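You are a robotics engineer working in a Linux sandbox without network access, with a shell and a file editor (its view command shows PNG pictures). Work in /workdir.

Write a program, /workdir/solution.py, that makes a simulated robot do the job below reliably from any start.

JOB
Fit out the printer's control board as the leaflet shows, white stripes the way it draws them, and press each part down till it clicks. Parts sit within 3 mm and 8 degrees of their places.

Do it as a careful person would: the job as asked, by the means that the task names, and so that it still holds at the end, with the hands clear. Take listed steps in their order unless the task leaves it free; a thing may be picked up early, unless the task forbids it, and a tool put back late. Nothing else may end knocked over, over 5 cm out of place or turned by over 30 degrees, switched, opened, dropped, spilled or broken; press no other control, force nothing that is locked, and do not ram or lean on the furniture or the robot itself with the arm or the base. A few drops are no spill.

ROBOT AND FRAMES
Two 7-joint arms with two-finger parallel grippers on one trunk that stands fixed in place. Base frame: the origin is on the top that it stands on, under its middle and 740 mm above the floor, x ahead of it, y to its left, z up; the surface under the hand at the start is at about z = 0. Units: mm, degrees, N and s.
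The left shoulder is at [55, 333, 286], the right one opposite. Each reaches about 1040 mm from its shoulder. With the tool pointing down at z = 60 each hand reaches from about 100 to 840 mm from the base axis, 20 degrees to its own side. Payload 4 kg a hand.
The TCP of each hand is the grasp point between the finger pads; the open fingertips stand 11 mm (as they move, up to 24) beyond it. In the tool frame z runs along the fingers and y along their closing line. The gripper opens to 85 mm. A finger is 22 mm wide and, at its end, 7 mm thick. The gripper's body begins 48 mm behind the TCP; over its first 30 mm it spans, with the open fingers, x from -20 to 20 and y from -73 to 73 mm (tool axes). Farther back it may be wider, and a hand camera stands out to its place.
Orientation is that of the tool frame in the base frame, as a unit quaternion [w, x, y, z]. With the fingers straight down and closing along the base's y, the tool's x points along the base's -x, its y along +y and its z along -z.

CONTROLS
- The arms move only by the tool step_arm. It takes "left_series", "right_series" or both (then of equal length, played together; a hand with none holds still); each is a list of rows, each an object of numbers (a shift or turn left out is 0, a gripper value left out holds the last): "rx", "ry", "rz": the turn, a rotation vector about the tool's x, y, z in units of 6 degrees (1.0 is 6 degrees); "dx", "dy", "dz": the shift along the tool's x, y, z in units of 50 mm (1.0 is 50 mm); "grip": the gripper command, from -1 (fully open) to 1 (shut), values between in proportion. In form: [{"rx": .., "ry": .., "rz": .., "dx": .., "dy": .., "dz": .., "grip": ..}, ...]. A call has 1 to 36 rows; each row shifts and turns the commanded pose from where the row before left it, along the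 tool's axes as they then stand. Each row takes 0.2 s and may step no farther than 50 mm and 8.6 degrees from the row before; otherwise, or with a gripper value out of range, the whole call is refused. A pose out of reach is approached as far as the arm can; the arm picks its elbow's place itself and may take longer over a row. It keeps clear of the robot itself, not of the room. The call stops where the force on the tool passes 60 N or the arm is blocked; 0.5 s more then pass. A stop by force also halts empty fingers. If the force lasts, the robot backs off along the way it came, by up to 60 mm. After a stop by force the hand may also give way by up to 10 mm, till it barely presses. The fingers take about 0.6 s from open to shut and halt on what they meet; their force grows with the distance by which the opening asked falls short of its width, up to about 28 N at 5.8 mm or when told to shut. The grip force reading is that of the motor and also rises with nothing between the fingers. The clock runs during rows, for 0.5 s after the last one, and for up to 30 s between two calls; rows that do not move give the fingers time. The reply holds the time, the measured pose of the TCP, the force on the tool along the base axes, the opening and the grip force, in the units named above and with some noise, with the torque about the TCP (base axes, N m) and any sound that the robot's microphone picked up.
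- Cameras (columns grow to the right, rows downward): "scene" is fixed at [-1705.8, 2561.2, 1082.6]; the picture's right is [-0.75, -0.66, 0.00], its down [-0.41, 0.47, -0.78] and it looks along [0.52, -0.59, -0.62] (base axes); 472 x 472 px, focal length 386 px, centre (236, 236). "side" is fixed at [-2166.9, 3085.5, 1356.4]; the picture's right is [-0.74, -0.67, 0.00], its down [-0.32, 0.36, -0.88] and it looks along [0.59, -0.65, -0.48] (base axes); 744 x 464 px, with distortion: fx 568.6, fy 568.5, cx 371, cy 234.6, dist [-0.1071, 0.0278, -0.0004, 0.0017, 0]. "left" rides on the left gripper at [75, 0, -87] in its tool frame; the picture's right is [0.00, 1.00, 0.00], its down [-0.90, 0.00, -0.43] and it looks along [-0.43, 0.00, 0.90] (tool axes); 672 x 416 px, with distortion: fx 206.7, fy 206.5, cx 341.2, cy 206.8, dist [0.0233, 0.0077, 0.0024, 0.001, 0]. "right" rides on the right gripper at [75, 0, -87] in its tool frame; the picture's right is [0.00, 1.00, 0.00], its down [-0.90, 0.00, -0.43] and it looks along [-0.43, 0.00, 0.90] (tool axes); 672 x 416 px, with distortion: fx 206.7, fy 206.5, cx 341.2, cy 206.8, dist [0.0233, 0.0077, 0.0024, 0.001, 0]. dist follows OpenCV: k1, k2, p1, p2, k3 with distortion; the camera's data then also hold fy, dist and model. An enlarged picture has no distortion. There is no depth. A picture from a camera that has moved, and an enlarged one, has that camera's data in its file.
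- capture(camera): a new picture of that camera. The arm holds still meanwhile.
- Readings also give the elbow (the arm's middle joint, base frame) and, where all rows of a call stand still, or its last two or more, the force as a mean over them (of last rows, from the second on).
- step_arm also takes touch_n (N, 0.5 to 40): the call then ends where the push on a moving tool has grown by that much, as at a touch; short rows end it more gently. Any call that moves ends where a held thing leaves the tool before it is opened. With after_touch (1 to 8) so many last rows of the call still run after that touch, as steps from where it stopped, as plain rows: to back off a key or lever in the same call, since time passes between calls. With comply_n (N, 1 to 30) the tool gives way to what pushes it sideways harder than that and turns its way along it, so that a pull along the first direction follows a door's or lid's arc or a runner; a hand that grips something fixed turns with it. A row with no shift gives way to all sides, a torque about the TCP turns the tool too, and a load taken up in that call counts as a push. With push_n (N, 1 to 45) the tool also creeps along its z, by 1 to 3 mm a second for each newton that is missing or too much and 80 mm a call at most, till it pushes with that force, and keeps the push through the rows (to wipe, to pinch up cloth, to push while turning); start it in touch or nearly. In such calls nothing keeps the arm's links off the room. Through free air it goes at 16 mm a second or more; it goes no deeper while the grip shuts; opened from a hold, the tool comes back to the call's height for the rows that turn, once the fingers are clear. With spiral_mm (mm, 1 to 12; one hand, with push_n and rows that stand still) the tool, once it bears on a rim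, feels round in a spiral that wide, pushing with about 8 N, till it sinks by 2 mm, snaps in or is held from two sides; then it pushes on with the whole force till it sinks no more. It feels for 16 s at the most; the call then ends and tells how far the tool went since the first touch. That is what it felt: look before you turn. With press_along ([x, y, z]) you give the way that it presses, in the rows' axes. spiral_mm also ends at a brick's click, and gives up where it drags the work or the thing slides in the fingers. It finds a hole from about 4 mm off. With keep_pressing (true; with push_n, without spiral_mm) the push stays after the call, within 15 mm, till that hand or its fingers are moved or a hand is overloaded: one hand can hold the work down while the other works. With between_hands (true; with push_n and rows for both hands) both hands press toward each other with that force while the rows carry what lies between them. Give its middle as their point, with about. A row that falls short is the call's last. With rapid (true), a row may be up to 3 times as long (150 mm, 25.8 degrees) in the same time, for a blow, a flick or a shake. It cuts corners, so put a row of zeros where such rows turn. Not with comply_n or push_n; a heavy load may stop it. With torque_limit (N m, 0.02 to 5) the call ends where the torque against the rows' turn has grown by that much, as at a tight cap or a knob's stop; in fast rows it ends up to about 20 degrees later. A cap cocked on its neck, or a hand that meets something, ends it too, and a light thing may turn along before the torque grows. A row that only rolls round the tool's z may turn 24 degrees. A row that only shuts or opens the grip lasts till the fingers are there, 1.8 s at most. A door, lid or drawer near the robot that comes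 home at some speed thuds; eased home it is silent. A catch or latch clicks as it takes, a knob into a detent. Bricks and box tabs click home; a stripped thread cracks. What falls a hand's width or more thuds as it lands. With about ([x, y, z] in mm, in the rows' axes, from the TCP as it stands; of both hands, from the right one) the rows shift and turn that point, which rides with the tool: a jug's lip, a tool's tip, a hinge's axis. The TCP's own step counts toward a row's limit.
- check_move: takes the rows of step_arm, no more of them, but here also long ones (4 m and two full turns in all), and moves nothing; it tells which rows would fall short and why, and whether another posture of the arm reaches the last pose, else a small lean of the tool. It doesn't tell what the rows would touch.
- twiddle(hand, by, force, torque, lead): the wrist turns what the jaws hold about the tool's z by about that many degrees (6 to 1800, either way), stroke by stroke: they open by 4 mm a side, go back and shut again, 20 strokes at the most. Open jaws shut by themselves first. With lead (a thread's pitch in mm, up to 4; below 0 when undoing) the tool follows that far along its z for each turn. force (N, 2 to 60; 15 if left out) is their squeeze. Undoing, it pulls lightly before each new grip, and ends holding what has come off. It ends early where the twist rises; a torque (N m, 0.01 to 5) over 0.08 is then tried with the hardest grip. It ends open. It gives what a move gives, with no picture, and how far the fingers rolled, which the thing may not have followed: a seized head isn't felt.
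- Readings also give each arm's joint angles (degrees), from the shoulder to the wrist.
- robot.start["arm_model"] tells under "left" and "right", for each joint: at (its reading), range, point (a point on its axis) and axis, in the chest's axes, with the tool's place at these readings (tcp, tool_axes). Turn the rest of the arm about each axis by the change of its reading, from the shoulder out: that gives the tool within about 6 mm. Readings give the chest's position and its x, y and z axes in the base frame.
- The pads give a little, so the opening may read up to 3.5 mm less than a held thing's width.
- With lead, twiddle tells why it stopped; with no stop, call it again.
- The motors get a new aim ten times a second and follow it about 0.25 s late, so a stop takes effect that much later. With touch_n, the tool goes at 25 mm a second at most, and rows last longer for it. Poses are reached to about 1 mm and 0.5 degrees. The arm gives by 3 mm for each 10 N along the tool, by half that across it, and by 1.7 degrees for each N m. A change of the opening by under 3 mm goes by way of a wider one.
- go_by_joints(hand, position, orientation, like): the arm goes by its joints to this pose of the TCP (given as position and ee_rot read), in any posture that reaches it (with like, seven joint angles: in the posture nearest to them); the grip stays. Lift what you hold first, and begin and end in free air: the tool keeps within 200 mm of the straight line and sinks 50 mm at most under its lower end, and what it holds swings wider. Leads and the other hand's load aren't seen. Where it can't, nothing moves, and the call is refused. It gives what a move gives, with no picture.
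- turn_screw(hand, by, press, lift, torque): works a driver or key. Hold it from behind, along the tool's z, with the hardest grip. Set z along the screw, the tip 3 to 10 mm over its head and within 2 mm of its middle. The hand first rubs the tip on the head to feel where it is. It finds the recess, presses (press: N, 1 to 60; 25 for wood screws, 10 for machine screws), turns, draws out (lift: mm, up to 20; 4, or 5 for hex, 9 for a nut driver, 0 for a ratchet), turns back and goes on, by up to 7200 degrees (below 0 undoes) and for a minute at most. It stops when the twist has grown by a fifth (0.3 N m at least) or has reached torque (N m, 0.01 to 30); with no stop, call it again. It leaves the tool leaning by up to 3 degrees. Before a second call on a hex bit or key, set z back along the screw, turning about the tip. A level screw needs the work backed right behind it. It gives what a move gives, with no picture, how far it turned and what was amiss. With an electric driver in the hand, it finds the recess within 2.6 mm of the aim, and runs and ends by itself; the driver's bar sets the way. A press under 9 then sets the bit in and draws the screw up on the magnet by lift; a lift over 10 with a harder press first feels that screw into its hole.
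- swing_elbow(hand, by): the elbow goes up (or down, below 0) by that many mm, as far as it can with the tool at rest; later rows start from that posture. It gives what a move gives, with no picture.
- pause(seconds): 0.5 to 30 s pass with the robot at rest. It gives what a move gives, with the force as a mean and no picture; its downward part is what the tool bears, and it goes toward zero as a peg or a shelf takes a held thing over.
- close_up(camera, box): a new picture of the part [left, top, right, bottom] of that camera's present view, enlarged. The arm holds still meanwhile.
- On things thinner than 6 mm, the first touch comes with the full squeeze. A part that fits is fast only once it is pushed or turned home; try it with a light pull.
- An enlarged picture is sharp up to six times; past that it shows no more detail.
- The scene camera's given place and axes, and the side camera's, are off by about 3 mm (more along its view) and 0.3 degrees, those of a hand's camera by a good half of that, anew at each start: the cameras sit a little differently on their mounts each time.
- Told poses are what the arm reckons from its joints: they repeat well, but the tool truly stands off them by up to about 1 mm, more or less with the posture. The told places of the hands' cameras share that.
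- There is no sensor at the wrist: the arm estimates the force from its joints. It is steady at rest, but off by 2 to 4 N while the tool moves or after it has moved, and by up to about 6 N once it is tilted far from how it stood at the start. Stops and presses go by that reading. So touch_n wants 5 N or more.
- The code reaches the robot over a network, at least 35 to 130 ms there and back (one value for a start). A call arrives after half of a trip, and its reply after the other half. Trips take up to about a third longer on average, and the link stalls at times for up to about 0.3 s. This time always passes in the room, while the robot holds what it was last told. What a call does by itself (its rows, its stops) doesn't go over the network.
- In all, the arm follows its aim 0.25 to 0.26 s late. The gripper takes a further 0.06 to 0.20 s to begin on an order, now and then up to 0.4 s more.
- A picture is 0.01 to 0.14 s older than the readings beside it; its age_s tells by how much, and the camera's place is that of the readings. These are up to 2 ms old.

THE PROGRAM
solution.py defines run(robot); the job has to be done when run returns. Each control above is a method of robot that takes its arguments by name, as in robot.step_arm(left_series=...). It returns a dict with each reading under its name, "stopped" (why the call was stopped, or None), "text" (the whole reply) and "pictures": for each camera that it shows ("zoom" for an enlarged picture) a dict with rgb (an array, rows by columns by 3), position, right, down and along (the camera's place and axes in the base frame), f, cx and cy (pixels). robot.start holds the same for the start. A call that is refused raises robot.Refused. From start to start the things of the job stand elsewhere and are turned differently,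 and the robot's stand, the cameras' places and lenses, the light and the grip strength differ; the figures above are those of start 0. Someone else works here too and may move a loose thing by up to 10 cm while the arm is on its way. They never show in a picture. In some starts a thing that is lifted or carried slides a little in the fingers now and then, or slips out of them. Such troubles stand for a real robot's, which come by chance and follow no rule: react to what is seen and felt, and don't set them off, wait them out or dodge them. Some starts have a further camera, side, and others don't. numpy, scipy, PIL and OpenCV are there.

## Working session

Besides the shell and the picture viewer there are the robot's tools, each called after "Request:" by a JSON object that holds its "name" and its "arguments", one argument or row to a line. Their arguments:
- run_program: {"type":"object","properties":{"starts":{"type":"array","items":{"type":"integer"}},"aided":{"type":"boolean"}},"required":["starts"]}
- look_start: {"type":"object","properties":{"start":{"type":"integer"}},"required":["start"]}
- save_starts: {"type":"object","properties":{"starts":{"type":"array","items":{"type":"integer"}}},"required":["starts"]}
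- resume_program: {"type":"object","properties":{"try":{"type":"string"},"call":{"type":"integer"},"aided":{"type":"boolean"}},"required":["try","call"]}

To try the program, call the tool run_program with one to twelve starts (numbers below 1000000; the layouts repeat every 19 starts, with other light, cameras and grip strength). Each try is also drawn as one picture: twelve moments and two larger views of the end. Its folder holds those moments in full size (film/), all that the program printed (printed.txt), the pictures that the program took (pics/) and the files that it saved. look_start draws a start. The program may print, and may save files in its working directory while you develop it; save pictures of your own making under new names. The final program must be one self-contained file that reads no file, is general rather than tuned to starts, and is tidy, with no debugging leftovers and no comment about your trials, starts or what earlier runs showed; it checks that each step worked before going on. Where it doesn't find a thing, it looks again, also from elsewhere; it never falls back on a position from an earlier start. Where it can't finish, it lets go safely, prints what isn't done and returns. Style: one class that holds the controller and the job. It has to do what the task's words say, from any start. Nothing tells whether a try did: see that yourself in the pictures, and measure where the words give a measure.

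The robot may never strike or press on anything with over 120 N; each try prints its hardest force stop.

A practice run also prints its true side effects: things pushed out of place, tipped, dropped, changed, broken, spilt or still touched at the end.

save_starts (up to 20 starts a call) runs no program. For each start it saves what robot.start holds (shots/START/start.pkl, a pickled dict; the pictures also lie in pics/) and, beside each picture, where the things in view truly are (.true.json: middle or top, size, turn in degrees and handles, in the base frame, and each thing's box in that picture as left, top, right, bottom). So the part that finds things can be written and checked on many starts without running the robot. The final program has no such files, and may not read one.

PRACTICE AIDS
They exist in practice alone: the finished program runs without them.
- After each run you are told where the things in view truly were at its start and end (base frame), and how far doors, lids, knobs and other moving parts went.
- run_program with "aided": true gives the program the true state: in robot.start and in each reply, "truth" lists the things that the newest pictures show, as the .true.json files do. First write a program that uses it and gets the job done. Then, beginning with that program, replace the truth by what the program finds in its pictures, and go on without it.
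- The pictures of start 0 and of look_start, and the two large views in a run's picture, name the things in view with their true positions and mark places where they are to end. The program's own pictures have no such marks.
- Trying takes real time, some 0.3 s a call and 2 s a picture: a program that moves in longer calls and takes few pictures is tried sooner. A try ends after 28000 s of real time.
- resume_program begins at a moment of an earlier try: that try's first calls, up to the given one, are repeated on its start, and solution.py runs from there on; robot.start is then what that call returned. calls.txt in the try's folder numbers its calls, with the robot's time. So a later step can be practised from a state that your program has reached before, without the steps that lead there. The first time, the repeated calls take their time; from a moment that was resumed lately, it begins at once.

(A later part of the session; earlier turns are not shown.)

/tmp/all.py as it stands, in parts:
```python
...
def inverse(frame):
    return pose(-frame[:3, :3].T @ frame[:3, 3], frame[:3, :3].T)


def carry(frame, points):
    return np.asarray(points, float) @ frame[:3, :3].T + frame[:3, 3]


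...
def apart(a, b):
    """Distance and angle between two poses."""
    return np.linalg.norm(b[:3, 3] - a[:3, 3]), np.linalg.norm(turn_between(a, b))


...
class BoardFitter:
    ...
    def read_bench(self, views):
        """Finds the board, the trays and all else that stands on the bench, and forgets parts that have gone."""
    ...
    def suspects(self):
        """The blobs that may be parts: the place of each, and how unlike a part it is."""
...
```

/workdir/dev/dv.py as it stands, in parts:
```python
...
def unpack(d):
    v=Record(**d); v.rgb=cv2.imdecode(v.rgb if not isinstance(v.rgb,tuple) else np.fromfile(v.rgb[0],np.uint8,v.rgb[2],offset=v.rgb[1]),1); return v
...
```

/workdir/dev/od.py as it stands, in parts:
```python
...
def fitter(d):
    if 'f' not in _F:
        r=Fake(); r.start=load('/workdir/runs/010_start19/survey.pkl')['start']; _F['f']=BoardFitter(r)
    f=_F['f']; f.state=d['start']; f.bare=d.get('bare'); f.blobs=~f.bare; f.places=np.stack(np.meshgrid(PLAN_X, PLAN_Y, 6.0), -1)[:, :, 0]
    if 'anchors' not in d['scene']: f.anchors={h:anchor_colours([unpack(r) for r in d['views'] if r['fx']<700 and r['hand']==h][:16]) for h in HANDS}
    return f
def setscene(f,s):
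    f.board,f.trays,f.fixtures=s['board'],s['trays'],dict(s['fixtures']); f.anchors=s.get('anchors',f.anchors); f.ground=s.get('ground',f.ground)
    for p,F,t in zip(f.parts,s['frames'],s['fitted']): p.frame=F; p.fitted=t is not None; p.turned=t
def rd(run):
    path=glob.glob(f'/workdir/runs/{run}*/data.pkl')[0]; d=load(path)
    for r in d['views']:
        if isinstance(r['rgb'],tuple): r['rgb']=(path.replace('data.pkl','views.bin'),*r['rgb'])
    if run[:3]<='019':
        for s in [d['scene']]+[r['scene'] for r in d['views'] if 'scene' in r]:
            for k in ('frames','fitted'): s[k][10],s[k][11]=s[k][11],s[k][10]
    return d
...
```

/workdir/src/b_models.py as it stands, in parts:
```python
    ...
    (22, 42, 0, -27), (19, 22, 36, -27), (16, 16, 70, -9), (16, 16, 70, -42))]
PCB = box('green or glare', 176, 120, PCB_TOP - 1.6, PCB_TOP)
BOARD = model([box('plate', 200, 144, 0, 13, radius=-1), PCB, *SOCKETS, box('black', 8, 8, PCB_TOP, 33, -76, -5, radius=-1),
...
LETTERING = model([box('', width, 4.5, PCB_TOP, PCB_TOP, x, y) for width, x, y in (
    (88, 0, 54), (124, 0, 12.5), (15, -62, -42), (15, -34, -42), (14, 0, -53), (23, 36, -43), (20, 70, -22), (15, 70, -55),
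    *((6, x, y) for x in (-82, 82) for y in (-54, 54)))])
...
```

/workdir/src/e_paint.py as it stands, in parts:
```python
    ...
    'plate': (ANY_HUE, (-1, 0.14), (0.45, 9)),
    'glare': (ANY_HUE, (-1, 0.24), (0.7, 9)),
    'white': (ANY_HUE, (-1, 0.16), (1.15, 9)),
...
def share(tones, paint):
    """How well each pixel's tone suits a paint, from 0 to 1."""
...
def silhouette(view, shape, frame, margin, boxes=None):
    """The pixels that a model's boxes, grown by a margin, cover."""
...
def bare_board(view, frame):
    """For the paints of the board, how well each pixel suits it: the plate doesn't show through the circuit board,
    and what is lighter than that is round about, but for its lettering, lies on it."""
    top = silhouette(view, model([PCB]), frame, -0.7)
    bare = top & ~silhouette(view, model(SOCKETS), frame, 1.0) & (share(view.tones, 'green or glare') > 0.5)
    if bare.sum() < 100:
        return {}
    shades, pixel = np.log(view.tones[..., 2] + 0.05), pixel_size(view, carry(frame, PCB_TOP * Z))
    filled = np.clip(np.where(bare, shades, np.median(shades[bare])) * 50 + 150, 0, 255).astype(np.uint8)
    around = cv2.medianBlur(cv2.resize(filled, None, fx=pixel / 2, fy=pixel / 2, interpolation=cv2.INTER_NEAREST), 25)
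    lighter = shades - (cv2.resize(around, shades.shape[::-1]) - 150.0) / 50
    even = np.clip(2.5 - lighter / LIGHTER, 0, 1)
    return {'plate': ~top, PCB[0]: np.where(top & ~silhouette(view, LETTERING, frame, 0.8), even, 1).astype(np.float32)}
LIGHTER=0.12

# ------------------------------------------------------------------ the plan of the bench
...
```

```bash
cd /workdir && cat dev/od.py dev/o_ident.py dev/t4.py dev/t_lib.py dev/ov.sh dev/lg.sh; ls dev; ls runs | tail -30; ls -t /tmp/*.py 2>/dev/null | head
```

```text
exec(open('/workdir/dev/dv.py').read())
exec(open('/workdir/dev/truths.py').read())
def tname(p): return {'blue processor module':'processor module','yellow relay':'bed relay','pale fan bridge':'fan bridge'}.get(p.name,p.name)
class Fake: Refused=Exception
_F={}
def fitter(d):
    if 'f' not in _F:
        r=Fake(); r.start=load('/workdir/runs/010_start19/survey.pkl')['start']; _F['f']=BoardFitter(r)
    f=_F['f']; f.state=d['start']; f.bare=d.get('bare'); f.blobs=~f.bare; f.places=np.stack(np.meshgrid(PLAN_X, PLAN_Y, 6.0), -1)[:, :, 0]
    if 'anchors' not in d['scene']: f.anchors={h:anchor_colours([unpack(r) for r in d['views'] if r['fx']<700 and r['hand']==h][:16]) for h in HANDS}
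    return f
def setscene(f,s):
    f.board,f.trays,f.fixtures=s['board'],s['trays'],dict(s['fixtures']); f.anchors=s.get('anchors',f.anchors); f.ground=s.get('ground',f.ground)
    for p,F,t in zip(f.parts,s['frames'],s['fitted']): p.frame=F; p.fitted=t is not None; p.turned=t
def rd(run):
    path=glob.glob(f'/workdir/runs/{run}*/data.pkl')[0]; d=load(path)
    for r in d['views']:
        if isinstance(r['rgb'],tuple): r['rgb']=(path.replace('data.pkl','views.bin'),*r['rgb'])
    if run[:3]<='019':
        for s in [d['scene']]+[r['scene'] for r in d['views'] if 'scene' in r]:
            for k in ('frames','fitted'): s[k][10],s[k][11]=s[k][11],s[k][10]
    return d
def bgr(v,g=1): return np.clip(v.rgb[...,::-1]*float(g),0,255).astype(np.uint8)
def compare(run):
    d=rd(run); f=fitter(d); setscene(f,d['scene']); T=TRUTHS[int(run.split('start')[1])%19][2]
    for p in f.parts:
        t=T[tname(p)]
        if p.frame is None: print(run,'MISSING',p.name,t['centre'],t['tilt']); continue
        e=carry(p.frame,p.kind.looks.middle)-t['centre']; tilt=angle(p.frame[:3,2],Z); yaw=(math.degrees(math.atan2(p.frame[1,0],p.frame[0,0]))-t['yaw']); sy=360/len(p.kind.turns); yaw=(yaw+sy/2)%sy-sy/2
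        if np.linalg.norm(e)>3.5 or abs(tilt-t['tilt'])>5 or (t['tilt']<45 and abs(yaw)>4): print(run,p.name,t['centre'],'err',e.round(1),'tilt %.1f/%d yaw %.1f'%(tilt,t['tilt'],yaw))
exec(open('/workdir/dev/od.py').read())
import time
for a in sys.argv[1:]:
    run,calls=a.split(':'); d=rd(run); f=fitter(d); P={p.name:p for p in f.parts}
    for r in d['views']:
        if 'answers' in r and (calls=='all' or str(r['call']) in calls.split(',')):
            setscene(f,r['scene']); parts=[P[n] for n in r['parts']]
            for p in f.parts: p.last=None
            v=f.explain(unpack(r),parts); t0=time.time(); A=f.identify(v,r['point'],parts); o=r['answers'][0] if r['answers'] else None
            a=A[0] if A else None
            ds=lambda n,F,m:'%s %s up%s m%.2f'%(n,carry(F,P[n].kind.looks.middle).round(1),F[2,:3].round(2),m)
            same=(a is None or a.merit<.45) and (o is None or o[2]<.45) or (a and o and a.part.name==o[0] and apart(a.frame,o[1])[0]<1 and min(apart(a.frame@t,o[1])[1] for t in a.part.kind.turns)<4 and abs(a.merit-o[2])<.05)
            if calls!='all' or not same: print(run[-2:],r['call'],'WAS',o and ds(*o),'NOW',a and ds(a.part.name,a.frame,a.merit),'%.1fs'%(time.time()-t0),flush=True)

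def traced(name,fmt):
    fn=getattr(BoardFitter,name)
    def call(s,*a,**k):
        t0=time.time(); r=fn(s,*a,**k); m=fmt(s,r,*a,**k)
        if m: s.log(name,m,*(['(%.0fs)'%(time.time()-t0)] if time.time()-t0>8 else []))
        return r
    setattr(Dev,name,call)
def gdesc(p,g):
    T=p.kind.grasps.tools[g]; return 'w%.0f lean%.0f c%.1f'%(p.kind.grasps.widths[g],math.degrees(math.atan2(T[2,0],-T[2,2])),p.kind.grasps.costs[g])
def dd(A,B): return '%s %s'%((B-A)[:3,3].round(1),turn_between(A,B).round(1))
def _vo(s,hand,part,frame):
    v=BoardFitter.view_of(s,hand,part,frame); v.rec.update(part=part.name,prior=frame,fit=frame,scene=s.scene(),held=s.held[hand] and s.held[hand].taken); return v
Dev.view_of=_vo
def f_sight(s,r,hand,part,frame,*a):
    s.out[-1]['fit']=r.frame; return 'd%s f%.2f c%.2f%s'%(dd(frame,r.frame),r.firm,r.colours,'' if r.stripe_seen else ' nostripe')
traced('sight',f_sight)
def _ch(s,hand):
    L=s.held[hand]; b=L and L.taken; r=BoardFitter.check_hold(s,hand)
    if s.held[hand]: s.out[-1]['fit']=s.tool(hand)@L.hold; s.log('hold',r,dd(b,L.hold),'f%.2f'%L.firm,'' if L.stripe_seen else 'nostripe',L.part.name if not r else '')
    return r
Dev.check_hold=_ch
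traced('press_in',lambda s,r,hand,seated,e:'%s at %s %s'%(r,(s.tool(hand)-seated)[:3,3].round(1),[l[:200] for l in s.state['text'].split('\n') if 'spiral' in l or 'felt' in l]))
traced('tips_over',lambda s,r,p,top,sh:'%s top %s shift %s z%s'%(r[0],top,sh,r[0] and r[1][:3,2]))
traced('nudge',lambda s,r,p:p.name)
traced('press_home',lambda s,r,*a:str(r))
def _cs(s,hand,part,clicked):
    n=len(s.out); BoardFitter.check_seat(s,hand,part,clicked); seat=s.board@part.seat@part.turned; F=LAST['r'][0]; s.out[n]['fit']=F
    s.log('seat',clicked,part.fitted,dd(seat,F),'f%.2f'%LAST['f'])
Dev.check_seat=_cs
_firm=firmness
def firmness(*a):
    LAST['f']=r=_firm(*a); return r
traced('plan',lambda s,r,part,*a,**k:'%s %s'%(part.name,r and '%s %s cost %.1f %s'%(r.hand,gdesc(part,r.grasp),r.cost,'SEAT' if r.stage is None else 'STAGE '+s.desc(part,r.stage))))
traced('travel',lambda s,r,hand,t:not r and 'FAILED %s %s z%s x%s from %s'%(hand,t[:3,3].round(),t[:3,2].round(2),t[:3,0].round(2),s.joints(hand).round()))
traced('set_gap',lambda s,r,hand,g:g==0 and 'gap %.1f force %.0f F%s'%(s.gap(hand),s.state[hand+'_finger_force'],s.force(hand)))
traced('slide',lambda s,r,hand,t,pace=20,**k:(pace<=3 or not r) and '%s z%.1f err%s F%s %s'%(r,t[2,3],(s.tool(hand)-t)[:3,3].round(1),s.force(hand).round(),s.state['stopped'] or ''))
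traced('find_board',lambda s,r,hand:'%s %s'%(r,s.board[:3,3]))
traced('survey',lambda s,r:'missing %s'%[p.name for p in s.parts if p.frame is None])
traced('look_again',lambda s,r,p:'%s %s'%(p.name,p.frame is not None))
traced('shun',lambda s,r,*a:'x') if 0 else 0
def _fit(s,p):
    s.log('=====',p.name,p.frame is not None and s.desc(p,p.frame)); r=BoardFitter.fit(s,p); s.log('FITTED' if r else 'NOT FITTED',p.name); s.save()
    if not r:
        for _ in range(5):
            if s.still_held(s.working): s.put_aside(s.working)
    if not r: s.failed.append(p.name); s.parts=[q for q in s.parts if q is not p]; s.lost.append(p)
    return True
Dev.fit=_fit
_refine=refine; LAST={}
def refine(*a,**k):
    LAST['r']=r=_refine(*a,**k); return r
def _cb(s,hand,point,size):
    B=s.board; r=BoardFitter.check_board(s,hand,point,size); F,sup=LAST['r']; s.out[-1].update(prior=B,board=F,scene=s.scene(),held=s.held[hand] and s.held[hand].hold)
    s.log('board',r,(carry(F@inverse(B),point)-point).round(1),'yaw %.2f z%.1f s%.2f'%(turn_between(B,F)[2],F[2,3],sup)); return r
Dev.check_board=_cb
traced('review',lambda s,r:'done')
def body(f):
    f.work(); f.clear_up(); f.log('END',f.failed); print('not fitted',f.failed)

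import pickle,time,traceback
np.set_printoptions(precision=2,suppress=True,linewidth=170)
def tname(p): return {'blue processor module':'processor module','yellow relay':'bed relay','pale fan bridge':'fan bridge'}.get(p.name,p.name)
class Dev(BoardFitter):
    def __init__(s,robot):
        s.L=open('log.txt','w'); s.B=open('views.bin','wb'); s.t0=time.time(); s.out=[]; s.T={}; s.n=0; s.failed=[]; s.lost=[]
        super().__init__(robot); s.note(robot.start); s.all=list(s.parts)
        for name in ('close_up','step_arm','go_by_joints','pause'): s.wrap(name)
    def wrap(s,name):
        fn=getattr(s.robot,name)
        def call(**k):
            s.n+=1
            try: r=fn(**k)
            except s.robot.Refused as e: s.log('   REFUSED',name,str(e)[:200]); raise
            s.note(r); heard=[l for l in r['text'].split('\n') if l.startswith('heard')]
            if heard or (r.get('stopped') and 'touch' not in str(r['stopped'])): s.log('   !',name,r.get('stopped'),heard)
            return r
        setattr(s.robot,name,call)
    def note(s,r):
        for t in r.get('truth',[]): s.T[t['name']]=t
    def log(s,*a): print('%d|%.0f|%.0f'%(s.n,s.state['time'],time.time()-s.t0),*a,file=s.L,flush=True)
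    def st(s,hand,tag=''):
        r=s.state; s.log(tag,'p',s.tool(hand)[:3,3],'F',s.force(hand),'gap',s.gap(hand),r[hand+'_finger_force'],r['stopped'])
    def zoom(s,hand,window):
        v=super().zoom(hand,window); d=dict(vars(v)); b=cv2.imencode('.png',v.rgb)[1].tobytes(); d['rgb']=(s.B.tell(),len(b)); s.B.write(b); s.B.flush(); d['call']=s.n; s.out.append(d); v.rec=d; return v
    def scene(s): return dict(board=s.board,trays=s.trays,fixtures=dict(s.fixtures),anchors=dict(s.anchors),ground=s.ground,frames=[p.frame for p in s.all],fitted=[getattr(p,'turned',None) if p.fitted else None for p in s.all])
    def save(s): pickle.dump(dict(views=s.out,truth=s.T,start={k:v for k,v in s.robot.start.items() if k!='pictures'},scene=s.scene(),bare=s.bare),open('data.pkl','wb'))
    def part(s,name): return next(p for p in s.parts if p.name==name)
    def desc(s,p,F):
        return '%s c%s up%s yaw%.0f'%(p.name,carry(F,p.kind.looks.middle).round(1),F[2,:3].round(2),math.degrees(math.atan2(F[1,0],F[0,0])))
    def identify(s,view,point,parts):
        A=super().identify(view,point,parts); view.rec.update(point=point,parts=[p.name for p in parts],scene=s.scene(),answers=[(a.part.name,a.frame,a.merit) for a in A])
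        if not A: s.log('identify',point.round(),'nothing'); return A
        a=A[0]; o=next((b for b in A if b.part is not a.part),None); q=next((b for b in A if b.part is a.part and min(apart(a.frame@t,b.frame)[1] for t in a.part.kind.turns)>20),None)
        s.log('identify',view.hand,point.round(),s.desc(a.part,a.frame),'m %.2f s %.2f'%(a.merit,a.support),'| other',o and '%s %.2f'%(o.part.name,o.merit),'| alt',q and '%.2f'%q.merit); return A
def run(robot):
    f=Dev(robot)
    try: body(f)
    except Exception: f.log(traceback.format_exc()); print('EXC')
    finally: f.save()
#!/bin/bash
# ov.sh RUN : call numbers at which each part starts
for d in /workdir/runs/$1*; do echo -n "$(basename $d): "; grep -E "=====|NOT FIT|END|Traceback" $d/log.txt | sed -E 's/^([0-9]+)\|[0-9]+\|[0-9]+ ===== (...)[a-z]* (.).*/\1\2\3/; s/^([0-9]+)\|[0-9]+\|[0-9]+ (NOT|END).*/\1\2/' | paste -s -d' '; done
#!/bin/bash
# lg.sh RUN FROM TO [exclude-regex]: log lines by call number
awk -F'|' -v a=$2 -v b=$3 '$1+0>=a && $1+0<=b && /^[0-9]+\|/' /workdir/runs/$1*/log.txt | grep -Ev "${4:-^$}" | sed -E 's/^([0-9]+)\|[0-9]+\|[0-9]+ /\1 /; s/  +/ /g; s/\[ /[/g; s/ \]/]/g; s/\.( |\])/\1/g; s/ motor driver/D/g; s/ heat sink/S/g; s/ terminal plug/P/g; s/blue processor module/CPU/g; s/-0( |\])/0\1/g' | cut -c1-${W:-130}
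build.sh
bundle.py
dims.py
dims2.py
dv.py
ex1.py
ex2.py
ex3.py
ex4.py
ex5.py
kin0.py
lg.sh
lib0.py
mktruth.py
mont.py
o_depth.py
o_fuse.py
o_hold.py
o_id.py
o_ident.py
o_loc.py
o_mem.py
o_plan.py
o_sight.py
o_sur.py
od.py
ov.sh
paints.pkl
paints.py
rect.py
scene0.pkl
scene18.pkl
scene3.pkl
t1.py
t2.py
t3.py
t4.py
t_lib.py
t_survey.py
truths.py
z_run.py
017_start38
018_start49
018_start55
018_start56
019_start57
019_start58
019_start59
019_start60
019_start61
019_start64
019_start67
019_start68
019_start70
019_start75
020_start60
020_start64
020_start67
020_start68
020_start71
020_start75
020_start78
020_start80
021_start81
021_start82
021_start84
021_start85
021_start88
021_start91
021_start92
021_start93
/tmp/all.py
/tmp/b.py
/tmp/c.py
/tmp/d.py
/tmp/a.py
/tmp/v.py
/tmp/t2.py
```

```bash
cd /workdir && for f in /tmp/all.py /tmp/b.py /tmp/c.py; do echo "--- $f"; head -c 1500 $f; done; echo; cat dev/dv.py | head -50; W=170 dev/lg.sh 021_start93 800 1000 'slide True|hold True|set_gap|press_in True|snap|board True|seat True True|! step_arm stopped|sight d' | head -50
```

```text
--- /tmp/all.py
import itertools
import math
from types import SimpleNamespace as Record

import cv2
import numpy as np
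from scipy import ndimage
from scipy.sparse.csgraph import dijkstra
from scipy.spatial.transform import Rotation

# ------------------------------------------------------------------ geometry
# A pose is a 4 x 4 matrix. Lengths are in mm and angles in degrees.

X, Y, Z = np.eye(3)
CORNERS = np.array(list(itertools.product((0, 1), repeat=3)), bool)


def unit(v):
    v = np.asarray(v, float)
    return v / (np.linalg.norm(v, axis=-1, keepdims=True) + 1e-12)


def turn(axis, degrees):
    return Rotation.from_rotvec(unit(axis) * math.radians(degrees)).as_matrix()


def pose(position=(0, 0, 0), rotation=None):
    result = np.eye(4)
    result[:3, 3] = position
    if rotation is not None:
        result[:3, :3] = rotation
    return result


def inverse(frame):
    return pose(-frame[:3, :3].T @ frame[:3, 3], frame[:3, :3].T)


def carry(frame, points):
    return np.asarray(points, float) @ frame[:3, :3].T + frame[:3, 3]


def lowest(frame, points):
    """The height of the lowest of some points of a frame."""
    return carry(frame, points)[:, 2].min()


def shifted(frame, by):
    return pose(frame[:3, 3] + by, frame[:3, :3])


def turn_between(a, b):
    """Rotation vector, in base axes, that turns pose a to pose b."""
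    return Rotation.from_matrix(b[:3, :3] @ a[:3, :3].T).as_rotvec(degrees=True)


def apart(a, b):
    """Distance and angle between two poses."""
    ret--- /tmp/b.py
exec(open('/workdir/dev/od.py').read())
ims=[]
g=lambda a: cv2.cvtColor((np.nan_to_num(a,nan=.5)*255).astype(np.uint8),cv2.COLOR_GRAY2BGR)
for run,names in (('021_start81',('green motor driver','green heat sink')),('021_start91',('green terminal plug','grey terminal plug')),('021_start92',('green heat sink','green motor driver')),('020_start71',('green terminal plug','green heat sink')),('020_start67',('grey terminal plug','green motor driver')),('021_start84',('green heat sink','green terminal plug'))):
    d=rd(run); f=fitter(d); P={p.name:p for p in f.parts}
    for n in names:
        r=[r for r in d['views'] if r.get('part')==n and r.get('held') is None][-1]; setscene(f,r['scene']); v=f.explain(unpack(r),[P[n]])
        ims+=[cv2.resize(im[:,128:544],(260,260),interpolation=cv2.INTER_AREA) for im in (bgr(v,1.2),g(v.usual))]
mont(ims,'pics/m.png',6,1)
--- /tmp/c.py
exec(open('/workdir/dev/o_hold.py').read())
SHADE=float(sys.argv[1]); rng=np.random.default_rng(1); syn=[]; t0=time.time() if 'time' in dir() else 0
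for run,r,f,part,ref,n in episodes(sorted(glob.glob('/workdir/runs/02[01]*'))):
    v,loc,occ=local_of(f,r,part); k=part.kind
    if n==1: taken=ref; prev=ref
    F,firm=fit_in_fingers(v,k,part.colour,taken); m=k.body.middle
    dm=carry(F,m)-carry(prev,m); da=turn_between(prev,F)
    if np.linalg.norm(dm)>1.2 or np.linalg.norm(da)>4 or firm<.5: print(run[-2:],r['call'],part.kind_name[:4],'n%d'%n,dm[[0,2]].round(1),'%.0f f%.2f'%(da[1],firm),flush=True)
    if firm>.35:
        prev=F
        if apart(taken,F)[0]>1 or apart(taken,F)[1]>1: taken=F
    if firm>.8 and rng.random()<.07:
        c=carry(F,m); G=pose(c+rng.uniform(-2.5,2.5,3)*(1,0,1),turn(Y,rng.uniform(-12,12)))@shifted(F,-c)
        H,fi=fit_in_fingers(v,k,part.colour,G); syn.append((*(H[:3,3]-F[:3,3])[[0,2]],turn_between(F,H)[1]))
S=abs(np.array(syn)); print('SYN',len(S),np.percentile(S,[50,80,95,100],axis=0).T.round(1).tolist())

import sys,pickle,glob,time; sys.path.insert(0,'/workdir/dev')
from mont import mont
open('/tmp/all.py','w').write(''.join(open(_f).read() for _f in sorted(glob.glob('/workdir/src/[a-z]_*.py')))); exec(compile(open('/tmp/all.py').read(),'/tmp/all.py','exec'))
np.set_printoptions(precision=2,suppress=True,linewidth=170)
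def load(f): return pickle.load(open(f,'rb'))
def mkview(p):
    R=Rotation.from_matrix(np.array([p['right'],p['down'],p['along']]).T).as_matrix()
    return Record(rgb=p['rgb'],pose=pose(p['position'],R),fx=p['f'],fy=p.get('fy',p['f']),cx=p['cx']-.5,cy=p['cy']-.5,dist=p.get('dist'))
def draw(view,items,occ=(),size=None,pad=25,gain=1.3):
    im=np.clip(view.rgb[:,:,::-1]*float(gain),0,255).astype(np.uint8); k=2
    im=cv2.resize(im,None,fx=k,fy=k,interpolation=cv2.INTER_CUBIC); Q=[]
    for shape,frame in items:
        e=visible_edges(view,shape,frame,occ); q=(project(view,carry(frame,e.points))+.5)*k-.5
        Q.append((project(view,carry(frame,shape.corners))+.5)*k)
        for a in q: cv2.circle(im,(int(round(a[0])),int(round(a[1]))),1,(0,255,255),-1)
    if size:
        Q=np.vstack(Q); c=(Q.min(0)+Q.max(0))/2; h=(Q.max(0)-Q.min(0)).max()/2+pad; s=size/2/h
        im=cv2.warpAffine(cv2.GaussianBlur(im,(0,0),max(.3,.35/s)),np.array([[s,0,size/2-s*c[0]],[0,s,size/2-s*c[1]]]),(size,size),flags=cv2.INTER_LINEAR)
    return im
def unpack(d):
    v=Record(**d); v.rgb=cv2.imdecode(v.rgb if not isinstance(v.rgb,tuple) else np.fromfile(v.rgb[0],np.uint8,v.rgb[2],offset=v.rgb[1]),1); return v
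def show(im,name='m',gain=1):
    cv2.imwrite(f'/workdir/pics/{name}.png',np.clip(im[...,::-1]*gain,0,255).astype(np.uint8))
800 identify right [469 -287 16] greyP c[469.4 -286.7 16.1] up[-0.03 -0.03 1] yaw156 m 0.86 s 0.89 | other None | alt 0.55
800 look_again greyP True
800 plan greyP right w16 lean0 c1.1 cost 1.1 SEAT
810 plan greyP right w16 lean0 c1.1 cost 1.1 SEAT
813 hold False [3.6 -0.6 -1.9] [-0.4 16.4 -0.5] f0.64 greyP
813 plan greyP right w16 lean-15 c1.1 cost 1.6 SEAT
818 hold False [-1.2 0 -4.6] [-0.3 25.3 0.2] f0.59 greyP
820 plan greyP right w16 lean-45 c1.6 cost 9.9 STAGE greyP c[288 -156 11.6] up[0 0 1] yaw-90
825 slide False z18.1 err[-0.6 0.2 7.7] F[-1 -1 2] stopped in row 4 (right hand): the force on the tool changed by as much as was asked; the commanded pose now lies on th
832 identify right [287 -155 12] greyP c[288.1 -150.6 7.8] up[1 0.01 0] yaw-170 m 0.73 s 0.73 | other None | alt 0.59
832 look_again greyP True
832 plan greyP right w16 lean45 c2.4 cost 4.9 SEAT
840 identify right [288 -153 7] greyP c[288.3 -150.6 7.9] up[1 0.01 -0.01] yaw156 m 0.74 s 0.77 | other None | alt 0.57
840 look_again greyP True
840 plan greyP right w16 lean45 c2.7 cost 4.9 SEAT
850 hold False [3.5 0.3 -0.3] [0.2 8.7 0] f0.96 greyP
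850 plan greyP right w16 lean30 c2.1 cost 2.6 SEAT
854 hold False [0.5 -0.7 1.9] [-0.5 13.7 -0.3] f0.58 greyP
854 plan greyP right w16 lean30 c1.9 cost 2.4 SEAT
865 press_in False at [-1.8 -4.1 2.2] [] (18s)
872 identify right [449 -171 39] greyP c[445.5 -172.3 42.6] up[0.05 -0.03 1] yaw-91 m -0.47 s 0.27 | other None | alt None
872 look_again greyP False
872 seat False False [-3.7 -2.5 6] [-2.9 1.9 -0.5] f0.32
919 identify [488 -26 30] nothing
926 identify [414 -732 6] nothing
928 identify [418 -754 6] nothing
931 identify [396 -746 6] nothing
934 identify [390 -768 6] nothing
937 identify [374 -738 6] nothing
940 identify [368 -714 6] nothing
940 survey missing ['greyP'] (128s)
963 travel FAILED left [390 795 430] z[0 0 -1] x[0 -1 0] from [-85 -3 5 105 0 78 -90]
986 identify [488 -174 30] nothing
992 identify [398 -716 6] nothing
997 identify [414 -732 6] nothing
999 identify [418 -754 6] nothing
999 survey missing ['greyP'] (148s)
```

```bash
cd /workdir && python3 /tmp/b.py && python3 dev/o_ident.py 021_start93:872
```

```text
93 872 WAS grey terminal plug [ 445.5 -172.3   42.6] up[ 0.05 -0.03  1.  ] m-0.47 NOW grey terminal plug [ 448.1 -179.5   37.8] up[-0.24 -0.01  0.97] m0.90 2.0s
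```

View /workdir/pics/m.png

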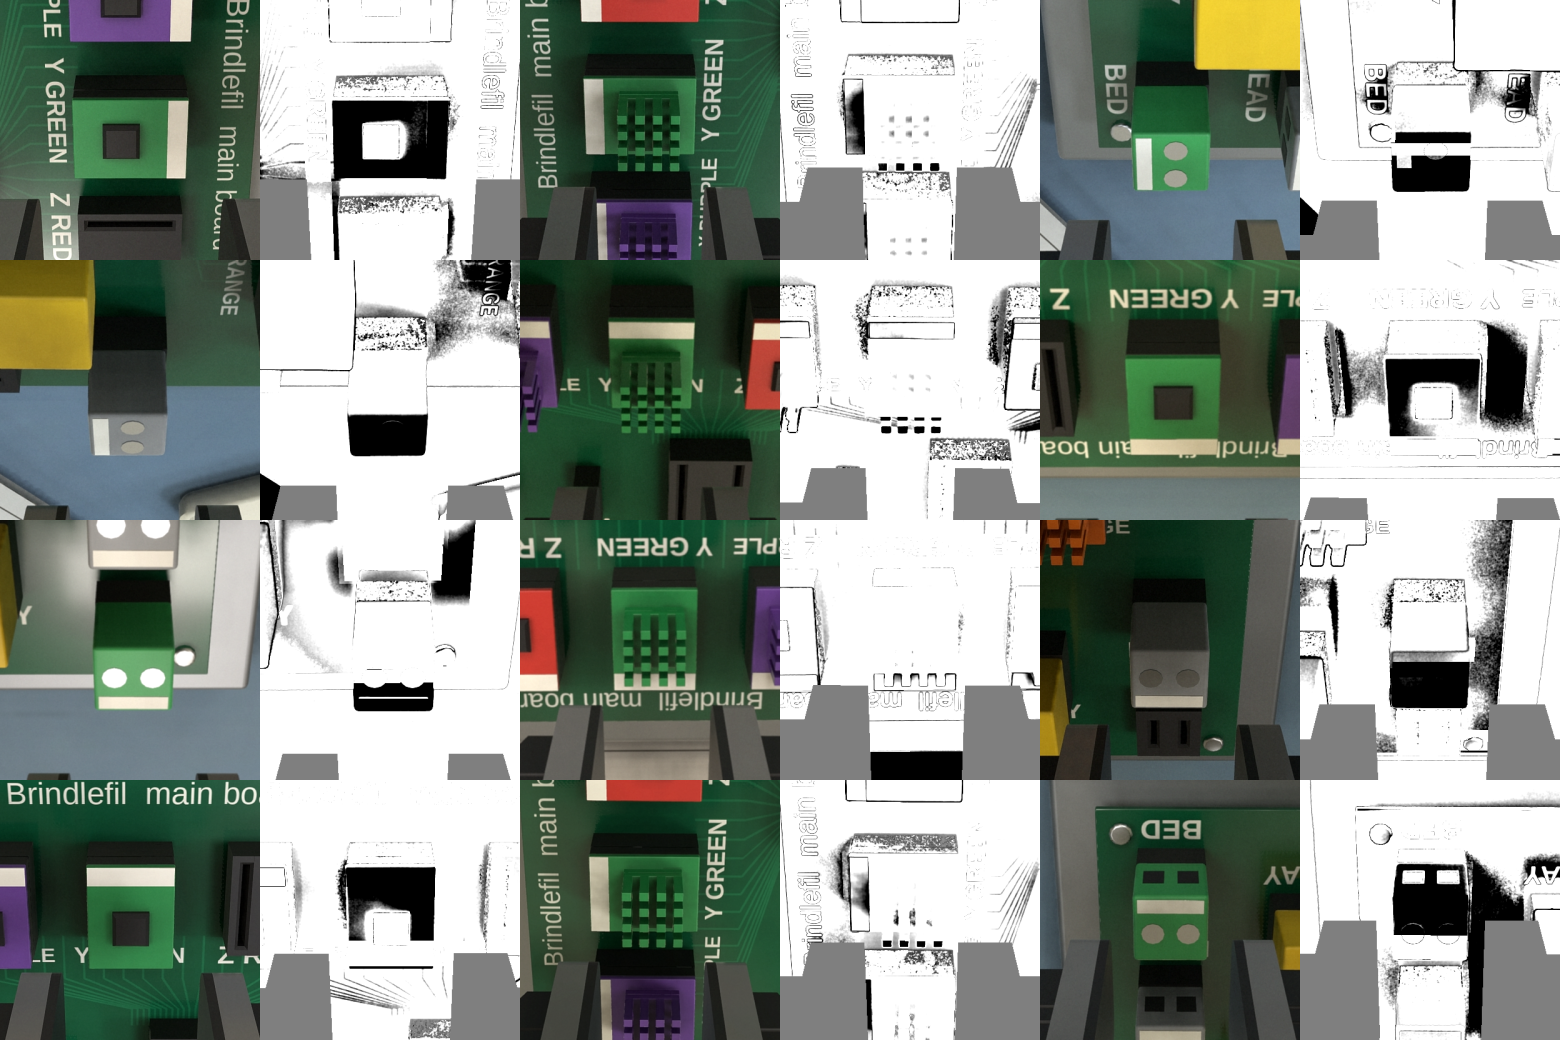

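```bash
cd /workdir && python3 - <<'E'
import re
p='src/e_paint.py'; s=open(p).read()
s=s.replace("LIGHTER=0.12\n","\n")
s=s.replace("""    even = np.clip(2.5 - lighter / LIGHTER, 0, 1)
    return {'plate': ~top, PCB[0]: np.where(top & ~silhouette(view, LETTERING, frame, 0.8), even, 1).astype(np.float32)}
""","""    letters = silhouette(view, LETTERING, frame, 0.8) * (1 - share(view.tones, 'green'))
    return {'plate': ~top, PCB[0]: np.maximum(np.clip(2.5 - top * lighter / 0.14, 0, 1), letters).astype(np.float32)}
""")
s=s.replace("(share(view.tones, 'green or glare') > 0.5)","(share(view.tones, PCB[0]) > 0.5)")
s=s.replace("    'glare': (","    'lacquer': ((65, 180), (0.07, 2), (0.1, 9)),\n    'glare': (")
open(p,'w').write(s)
p='src/b_models.py'; s=open(p).read()
s=s.replace("'green or glare'","'lacquer or glare'")
open(p,'w').write(s)
E
python3 /tmp/b.py && python3 dev/o_ident.py 021_start93:872; cat dev/o_sur.py
```

```text
93 872 WAS grey terminal plug [ 445.5 -172.3   42.6] up[ 0.05 -0.03  1.  ] m-0.47 NOW grey terminal plug [ 448.1 -179.5   37.8] up[-0.24 -0.01  0.97] m0.89 2.0s
exec(open('/workdir/dev/paints.py').read())
exec(open('/workdir/dev/truths.py').read())
class Fake: 
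    Refused=Exception
def fitter(d):
    r=Fake(); r.start=d['start']; return BoardFitter(r)
def planpic(f,P):
    im=np.dstack([np.nan_to_num(P.strange,nan=.3)*200]*3); im[~P.top]*=(.5,.5,1); im[P.big]=(60,160,60)
    im=im.astype(np.uint8).copy(); c=lambda p:(int((p[0]-PLAN_X[0])/CELL),int((p[1]-PLAN_Y[0])/CELL))
    for name,col in (('tall',(255,255,0)),('clutter',(255,0,255))):
        s=f.fixtures[name].shape
        for lo,hi in zip(s.low,s.high): cv2.rectangle(im,c(lo),c(hi),col,1)
    W=f.fixtures['wall'].frame; cv2.line(im,c(W[:3,3]),c(carry(W,(0,1900,0))),(255,0,0))
    for r,cc in f.merits[1]: cv2.circle(im,(int(cc),int(r)),2,(0,255,255),-1)
    for p in f.parts:
        if p.frame is not None: cv2.circle(im,c(carry(p.frame,p.kind.looks.middle)),11,(0,255,0))
    return im.transpose(1,0,2)[::-1,::-1]
if __name__=='__main__':
  sel=[int(a) for a in sys.argv[2:]]; f=None; pics=[]
  for i in sel:
    d,V=survey(FS[i]); t0=time.time()
    if f is None: f=fitter(d); print('init',time.time()-t0); t0=time.time()
    f.bench={v.hand:np.exp(v.bench) for v in V}; f.board=None; f.trays=[]; f.fixtures.pop('tall',None)
    P=f.read_bench(V); print(i,FS[i][-19:-11],'%.0fs'%(time.time()-t0),'peaks',len(f.merits[1]),'boxes',[len(f.fixtures[n].shape.low) for n in('tall','clutter')],'trays',len(f.trays))
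    for p in f.parts:
        t=d['truth'][tname(p.colour,p.kind_name)]
        if p.frame is None: print('   MISSING',p.name,t['centre'],t['tilt']); continue
        e=carry(p.frame,p.kind.looks.middle)-t['centre']; tilt=angle(p.frame[:3,2],Z); yaw=(math.degrees(math.atan2(p.frame[1,0],p.frame[0,0]))-t['yaw']); sy=360/len(p.kind.turns); yaw=(yaw+sy/2)%sy-sy/2
        if np.linalg.norm(e)>3.5 or abs(tilt-t['tilt'])>8 or (t['tilt']<45 and abs(yaw)>6) or getattr(p,'merit',1)<.35:
            print('   ',p.name,t['centre'],'err',e.round(),'tilt %.0f/%d yaw %.0f merit %.2f'%(tilt,t['tilt'],yaw,getattr(p,'merit',1)),[round(o.merit,2) for o in getattr(p,'found',[])])
    pics.append(planpic(f,P)); pickle.dump(dict(board=f.board,trays=f.trays,fixtures=f.fixtures,bare=f.bare,frames=[p.frame for p in f.parts],start=d['start']),open(f'/workdir/dev/scene{i}.pkl','wb'))
  show(np.vstack(pics[:3]),sys.argv[1])
```

View /workdir/pics/m.png

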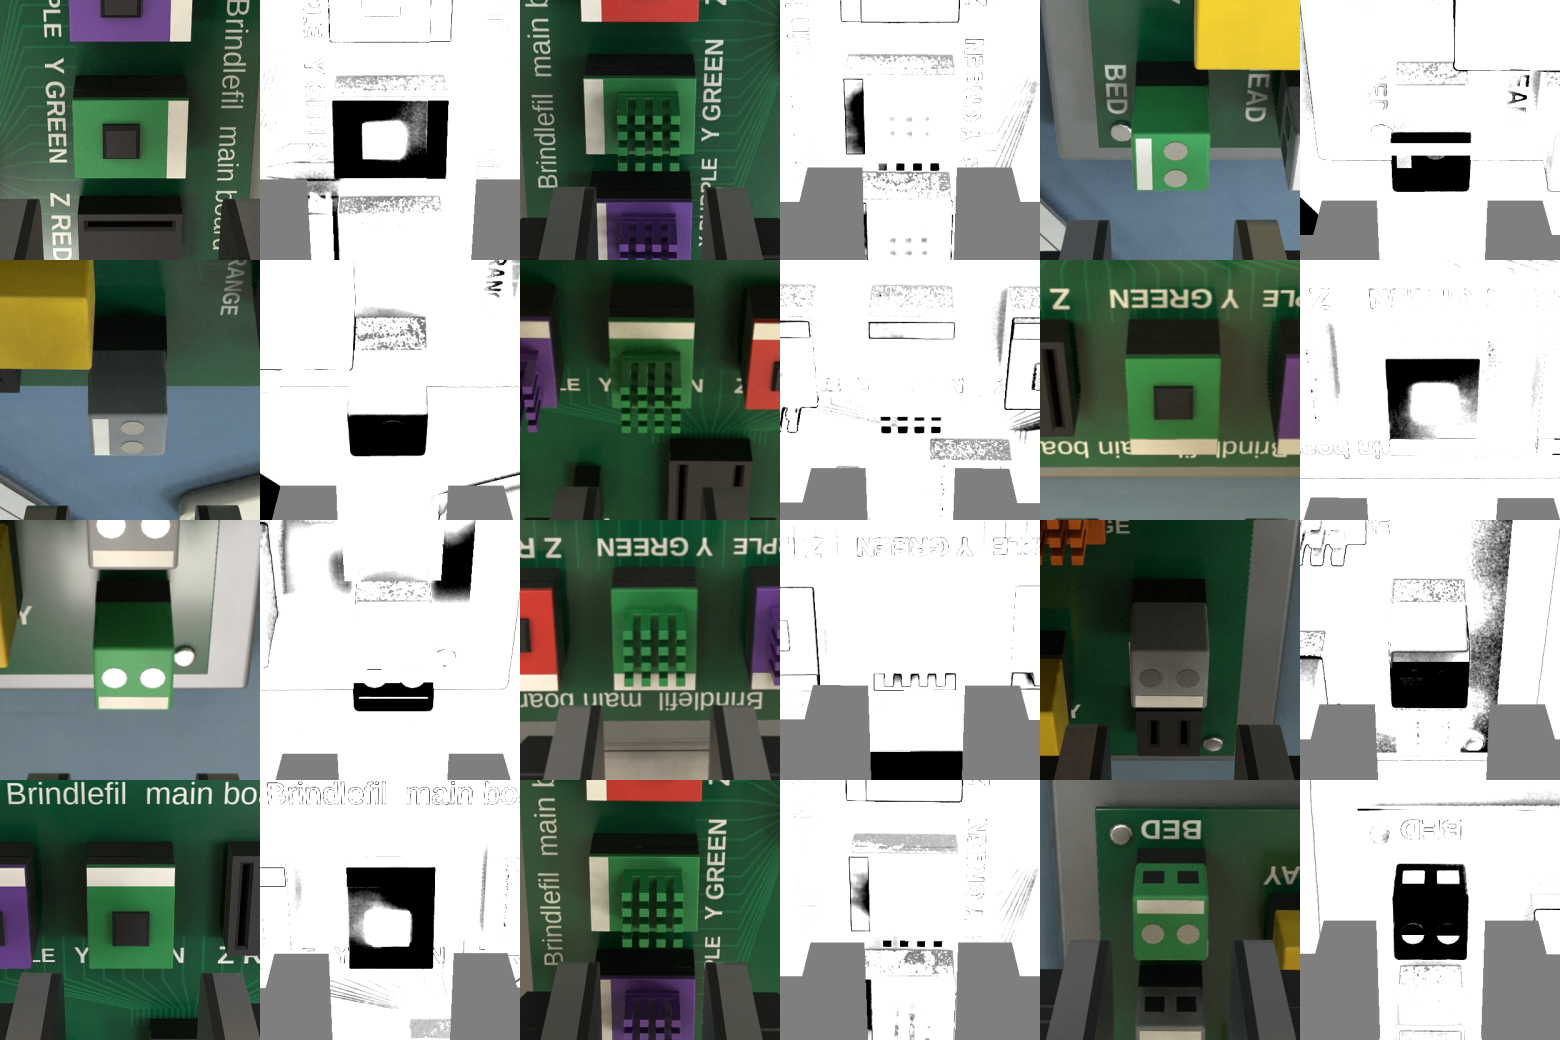

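```bash
cd /workdir && cat > dev/o_read.py <<'E'
exec(open('/workdir/dev/od.py').read())
def surveys(d):
    cur=[]; 
    for r in d['views']:
        if 600<r['fx']<660 and 'part' not in r and 'point' not in r and 'board' not in r and r['tool'][2,3]>300: cur.append(r)
        elif len(cur)>20: yield cur,r; cur=[]
        elif 'scene' in r: cur=[]
if __name__=='__main__':
  for run in sys.argv[1:]:
    d=rd(run); f=fitter(d)
    for n,(V,nxt) in enumerate(surveys(d)):
        if n>1 or 'scene' not in nxt: continue
        setscene(f,nxt['scene']); B=f.board; t0=time.time()
        if n==0: f.board=None; f.trays=[]
        f.read_bench([unpack(r) for r in V]); S=f.suspects()
        print(run[-2:],V[0]['call'],len(V),'board d',np.round(apart(B,f.board),2),'on board',[(carry(inverse(f.board),s.point)[:2].round().tolist(),round(float(s.doubt),1)) for s in S if s.point[2]>20],len(S),'%.0fs'%(time.time()-t0),flush=True)
E
(python3 dev/o_read.py 021_start81 021_start82 021_start84 021_start85 020_start71 020_start67 > /tmp/r1.txt 2>&1 &) ; python3 dev/o_read.py 021_start88 021_start91 021_start92 021_start93 020_start78 020_start60 2>&1 | tail -20; sleep 5; cat /tmp/r1.txt
```

```text
88 7 32 board d [0.02 0.01] on board [] 75 18s
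88 133 32 board d [0.06 0.03] on board [] 63 19s
91 7 32 board d [0.01 0.01] on board [] 95 16s
91 571 32 board d [0.04 0.02] on board [] 68 28s
92 7 32 board d [0.12 0.06] on board [([84.0, 53.0], 0.8)] 83 19s
92 308 32 board d [0.03 0.  ] on board [([83.0, 7.0], 0.0), ([84.0, 36.0], 0.2), ([86.0, -15.0], 1.0)] 67 30s
93 8 32 board d [0.03 0.01] on board [] 55 19s
93 619 32 board d [0.02 0.01] on board [] 39 30s
78 7 32 board d [0.07 0.03] on board [] 84 17s
60 8 32 board d [0.01 0.  ] on board [] 66 17s
60 411 32 board d [0.84 0.63] on board [] 45 29s
81 8 32 board d [0.01 0.01] on board [] 61 17s
81 241 32 board d [0.02 0.01] on board [] 48 23s
82 7 32 board d [0.08 0.01] on board [] 73 17s
84 7 32 board d [0.13 0.02] on board [([83.0, 49.0], 0.5), ([63.0, 61.0], 0.8)] 68 15s
84 216 32 board d [0.03 0.  ] on board [([79.0, -28.0], 0.0)] 50 25s
85 7 32 board d [0.3  0.03] on board [] 64 19s
71 8 32 board d [0.05 0.01] on board [] 73 20s
67 7 32 board d [0.02 0.  ] on board [] 94 22s
67 318 32 board d [0.07 0.04] on board [] 78 25s
```

```bash
cd /workdir && dev/ov.sh 021_start85; W=170 dev/lg.sh 021_start85 400 800 'slide True|hold True|set_gap|press_in True|snap|board True|seat True True|! step_arm stopped|sight d' | grep -n -A28 "===== red fuse"; grep -l "nudge" runs/0*/log.txt | while read f; do echo $f $(grep -c " nudge " $f) $(grep " nudge " $f | head -1 | cut -d' ' -f1-5); done
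```

```text
021_start85: 96purm 120grem 143redm 277oram 300purh 323greh 346redh 369orah 395blup 419yelr 477redf 567NOT 567bluf 614gret 641gret 665palf 695END
13:477 ===== red fuse red fuse c[375 -227.5 6.1] up[-1 0 0] yaw56
14-477 plan red fuse None
15-480 tips_over left top [372.18 -228.43 8.74] shift [20.78 12 0] z[0 0 -1] (10s)
16-481 slide False z29.8 err[0 0.5 3.8] F[0 -1 2] stopped in row 5 (left hand): the force on the tool changed by as much as was asked; the commanded pose now lies on the row
17-485 nudge red fuse (22s)
18-487 identify left [385 -222 6] red fuse c[373.4 -228.8 6.1] up[-1 0 0] yaw-8 m 0.91 s 0.93 | other None | alt 0.81
19-487 look_again red fuse True
20-487 plan red fuse None
21-490 tips_over left top [370.51 -229.69 8.73] shift [20.78 -12 0] z[0 0 -1] (9s)
22-495 nudge red fuse (20s)
23-497 identify left [384 -235 6] red fuse c[372.1 -228.7 6.1] up[-1 0 0] yaw-4 m 0.87 s 0.92 | other None | alt 0.72
24-497 look_again red fuse True
25-497 plan red fuse None
26-500 tips_over left top [369.43 -229.97 8.73] shift [20.78 -12 0] z[0.23 0.12 -0.97] (9s)
27-505 nudge red fuse (20s)
28-507 identify left [383 -235 6] red fuse c[372.2 -228.8 6.1] up[1 0 0] yaw-163 m 0.92 s 1.00 | other None | alt 0.77
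29-507 look_again red fuse True
30-507 plan red fuse None
31-510 tips_over left top [369.59 -230.19 8.73] shift [20.78 -12 0] z[0.23 0.12 -0.97] (10s)
32-515 nudge red fuse (19s)
33-517 identify left [383 -235 6] red fuse c[373.6 -226.9 6] up[1 0 0] yaw-98 m 0.85 s 0.88 | other None | alt 0.73
34-517 look_again red fuse True
35-517 plan red fuse None
36-520 tips_over left top [371.53 -228.98 8.8] shift [24 0 0] z[0 0 -1]
37-525 nudge red fuse (13s)
38-527 identify left [386 -227 6] red fuse c[373.1 -228.1 6.1] up[-1 0 0] yaw43 m 0.86 s 0.85 | other None | alt 0.73
39-527 look_again red fuse True
40-527 plan red fuse None
41-530 tips_over left top [371.28 -230.52 8.71] shift [20.78 -12 0] z[0 0 -1] (9s)
runs/020_start80/log.txt 5 482|967|1493 nudge red fuse (30s)
runs/021_start85/log.txt 9 485|836|1596 nudge red fuse (22s)
runs/021_start88/log.txt 9 827|1470|2382 nudge pale fan bridge
```

```bash
cd /workdir && W=170 dev/lg.sh 021_start85 488 515 'hold True|set_gap|snap|plan|identify|look_ag'; echo; W=170 dev/lg.sh 020_start80 470 530 'hold True|set_gap|snap|look_ag|sight' | head -30
```

```text
490 tips_over left top [370.51 -229.69 8.73] shift [20.78 -12 0] z[0 0 -1] (9s)
491 slide True z29.8 err[0.4 -0.1 3.6] F[-2 2 8] 
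492 slide True z29.8 err[0.6 0.4 -0.2] F[-1 -2 1] 
495 nudge red fuse (20s)
500 tips_over left top [369.43 -229.97 8.73] shift [20.78 -12 0] z[0.23 0.12 -0.97] (9s)
501 slide True z31.8 err[-0.4 -0.1 3.5] F[-2 0 5] 
502 slide True z31.8 err[0.4 0 0.1] F[0 -2 0] 
505 nudge red fuse (20s)
510 tips_over left top [369.59 -230.19 8.73] shift [20.78 -12 0] z[0.23 0.12 -0.97] (10s)
511 slide True z31.8 err[0.1 0.3 3.7] F[-1 1 8] 
512 slide True z31.8 err[1.2 0.1 -0.9] F[-1 -1 1] 
515 nudge red fuse (19s)

470 slide True z57.8 err[0 0.1 0.8] F[1 0 3] 
474 seat True True [0.1 -0.4 0.8] [0 -1.2 0] f0.99
474 FITTED yellow relay
474 ===== red fuse red fuse c[351.5 -69.9 7.5] up[0.85 0.53 0.03] yaw94
474 plan red fuse None
477 tips_over right top [354.49 -69.81 10.76] shift [12 20.78 0] z[0 0 -1] (12s)
478 ! step_arm stopped in row 5 (right hand): the force on the tool changed by as much as was asked; the commanded pose now lies on the row's line, as far along as the to
478 slide False z31.8 err[-0.1 0.5 4] F[0 2 2] stopped in row 5 (right hand): the force on the tool changed by as much as was asked; the commanded pose now lies on the ro
479 slide True z35.8 err[0.3 0.2 -0.6] F[1 -1 -1] 
482 nudge red fuse (30s)
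484 identify right [357 -59 8] red fuse c[351.9 -71.5 6.8] up[0.84 0.55 0.01] yaw92 m 0.88 s 0.90 | other None | alt 0.64
484 plan red fuse None
487 tips_over right top [354.92 -71.37 9.95] shift [-20.78 12 0] z[-0.13 0.22 -0.97] (14s)
488 slide True z33.0 err[0.7 0.9 3.6] F[0 0 7] 
489 slide True z33.0 err[-0.1 0.5 -0.2] F[1 -1 -1] 
492 nudge red fuse (29s)
494 identify right [342 -65 7] red fuse c[349.8 -71.1 7.9] up[-0.82 -0.58 0.02] yaw-90 m 0.93 s 0.98 | other None | alt 0.64
494 plan red fuse None
497 tips_over right top [352.8 -71.16 11.15] shift [-20.78 12 0] z[-0.13 0.22 -0.97] (9s)
498 slide True z34.2 err[0 1.1 2.3] F[1 -1 5] 
499 slide True z34.2 err[0.3 -0.3 0.2] F[2 -1 0] 
502 nudge red fuse (21s)
504 identify right [339 -65 8] red fuse c[348.6 -70.3 7.9] up[0.84 0.55 0.01] yaw91 m 0.93 s 1.00 | other None | alt 0.65
504 plan red fuse None
507 tips_over right top [351.6 -70.31 11.1] shift [21 0 0] z[-0.22 0.13 -0.97] (14s)
508 slide True z34.2 err[0 0.7 2.8] F[0 0 7] 
509 slide True z34.2 err[-0.4 -0.1 0.5] F[1 -2 0] 
512 nudge red fuse (32s)
514 identify right [359 -70 8] red fuse c[349.8 -69.3 2.7] up[-1 0 0] yaw-3 m 0.92 s 1.00 | other None | alt 0.62
514 plan red fuse None
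```

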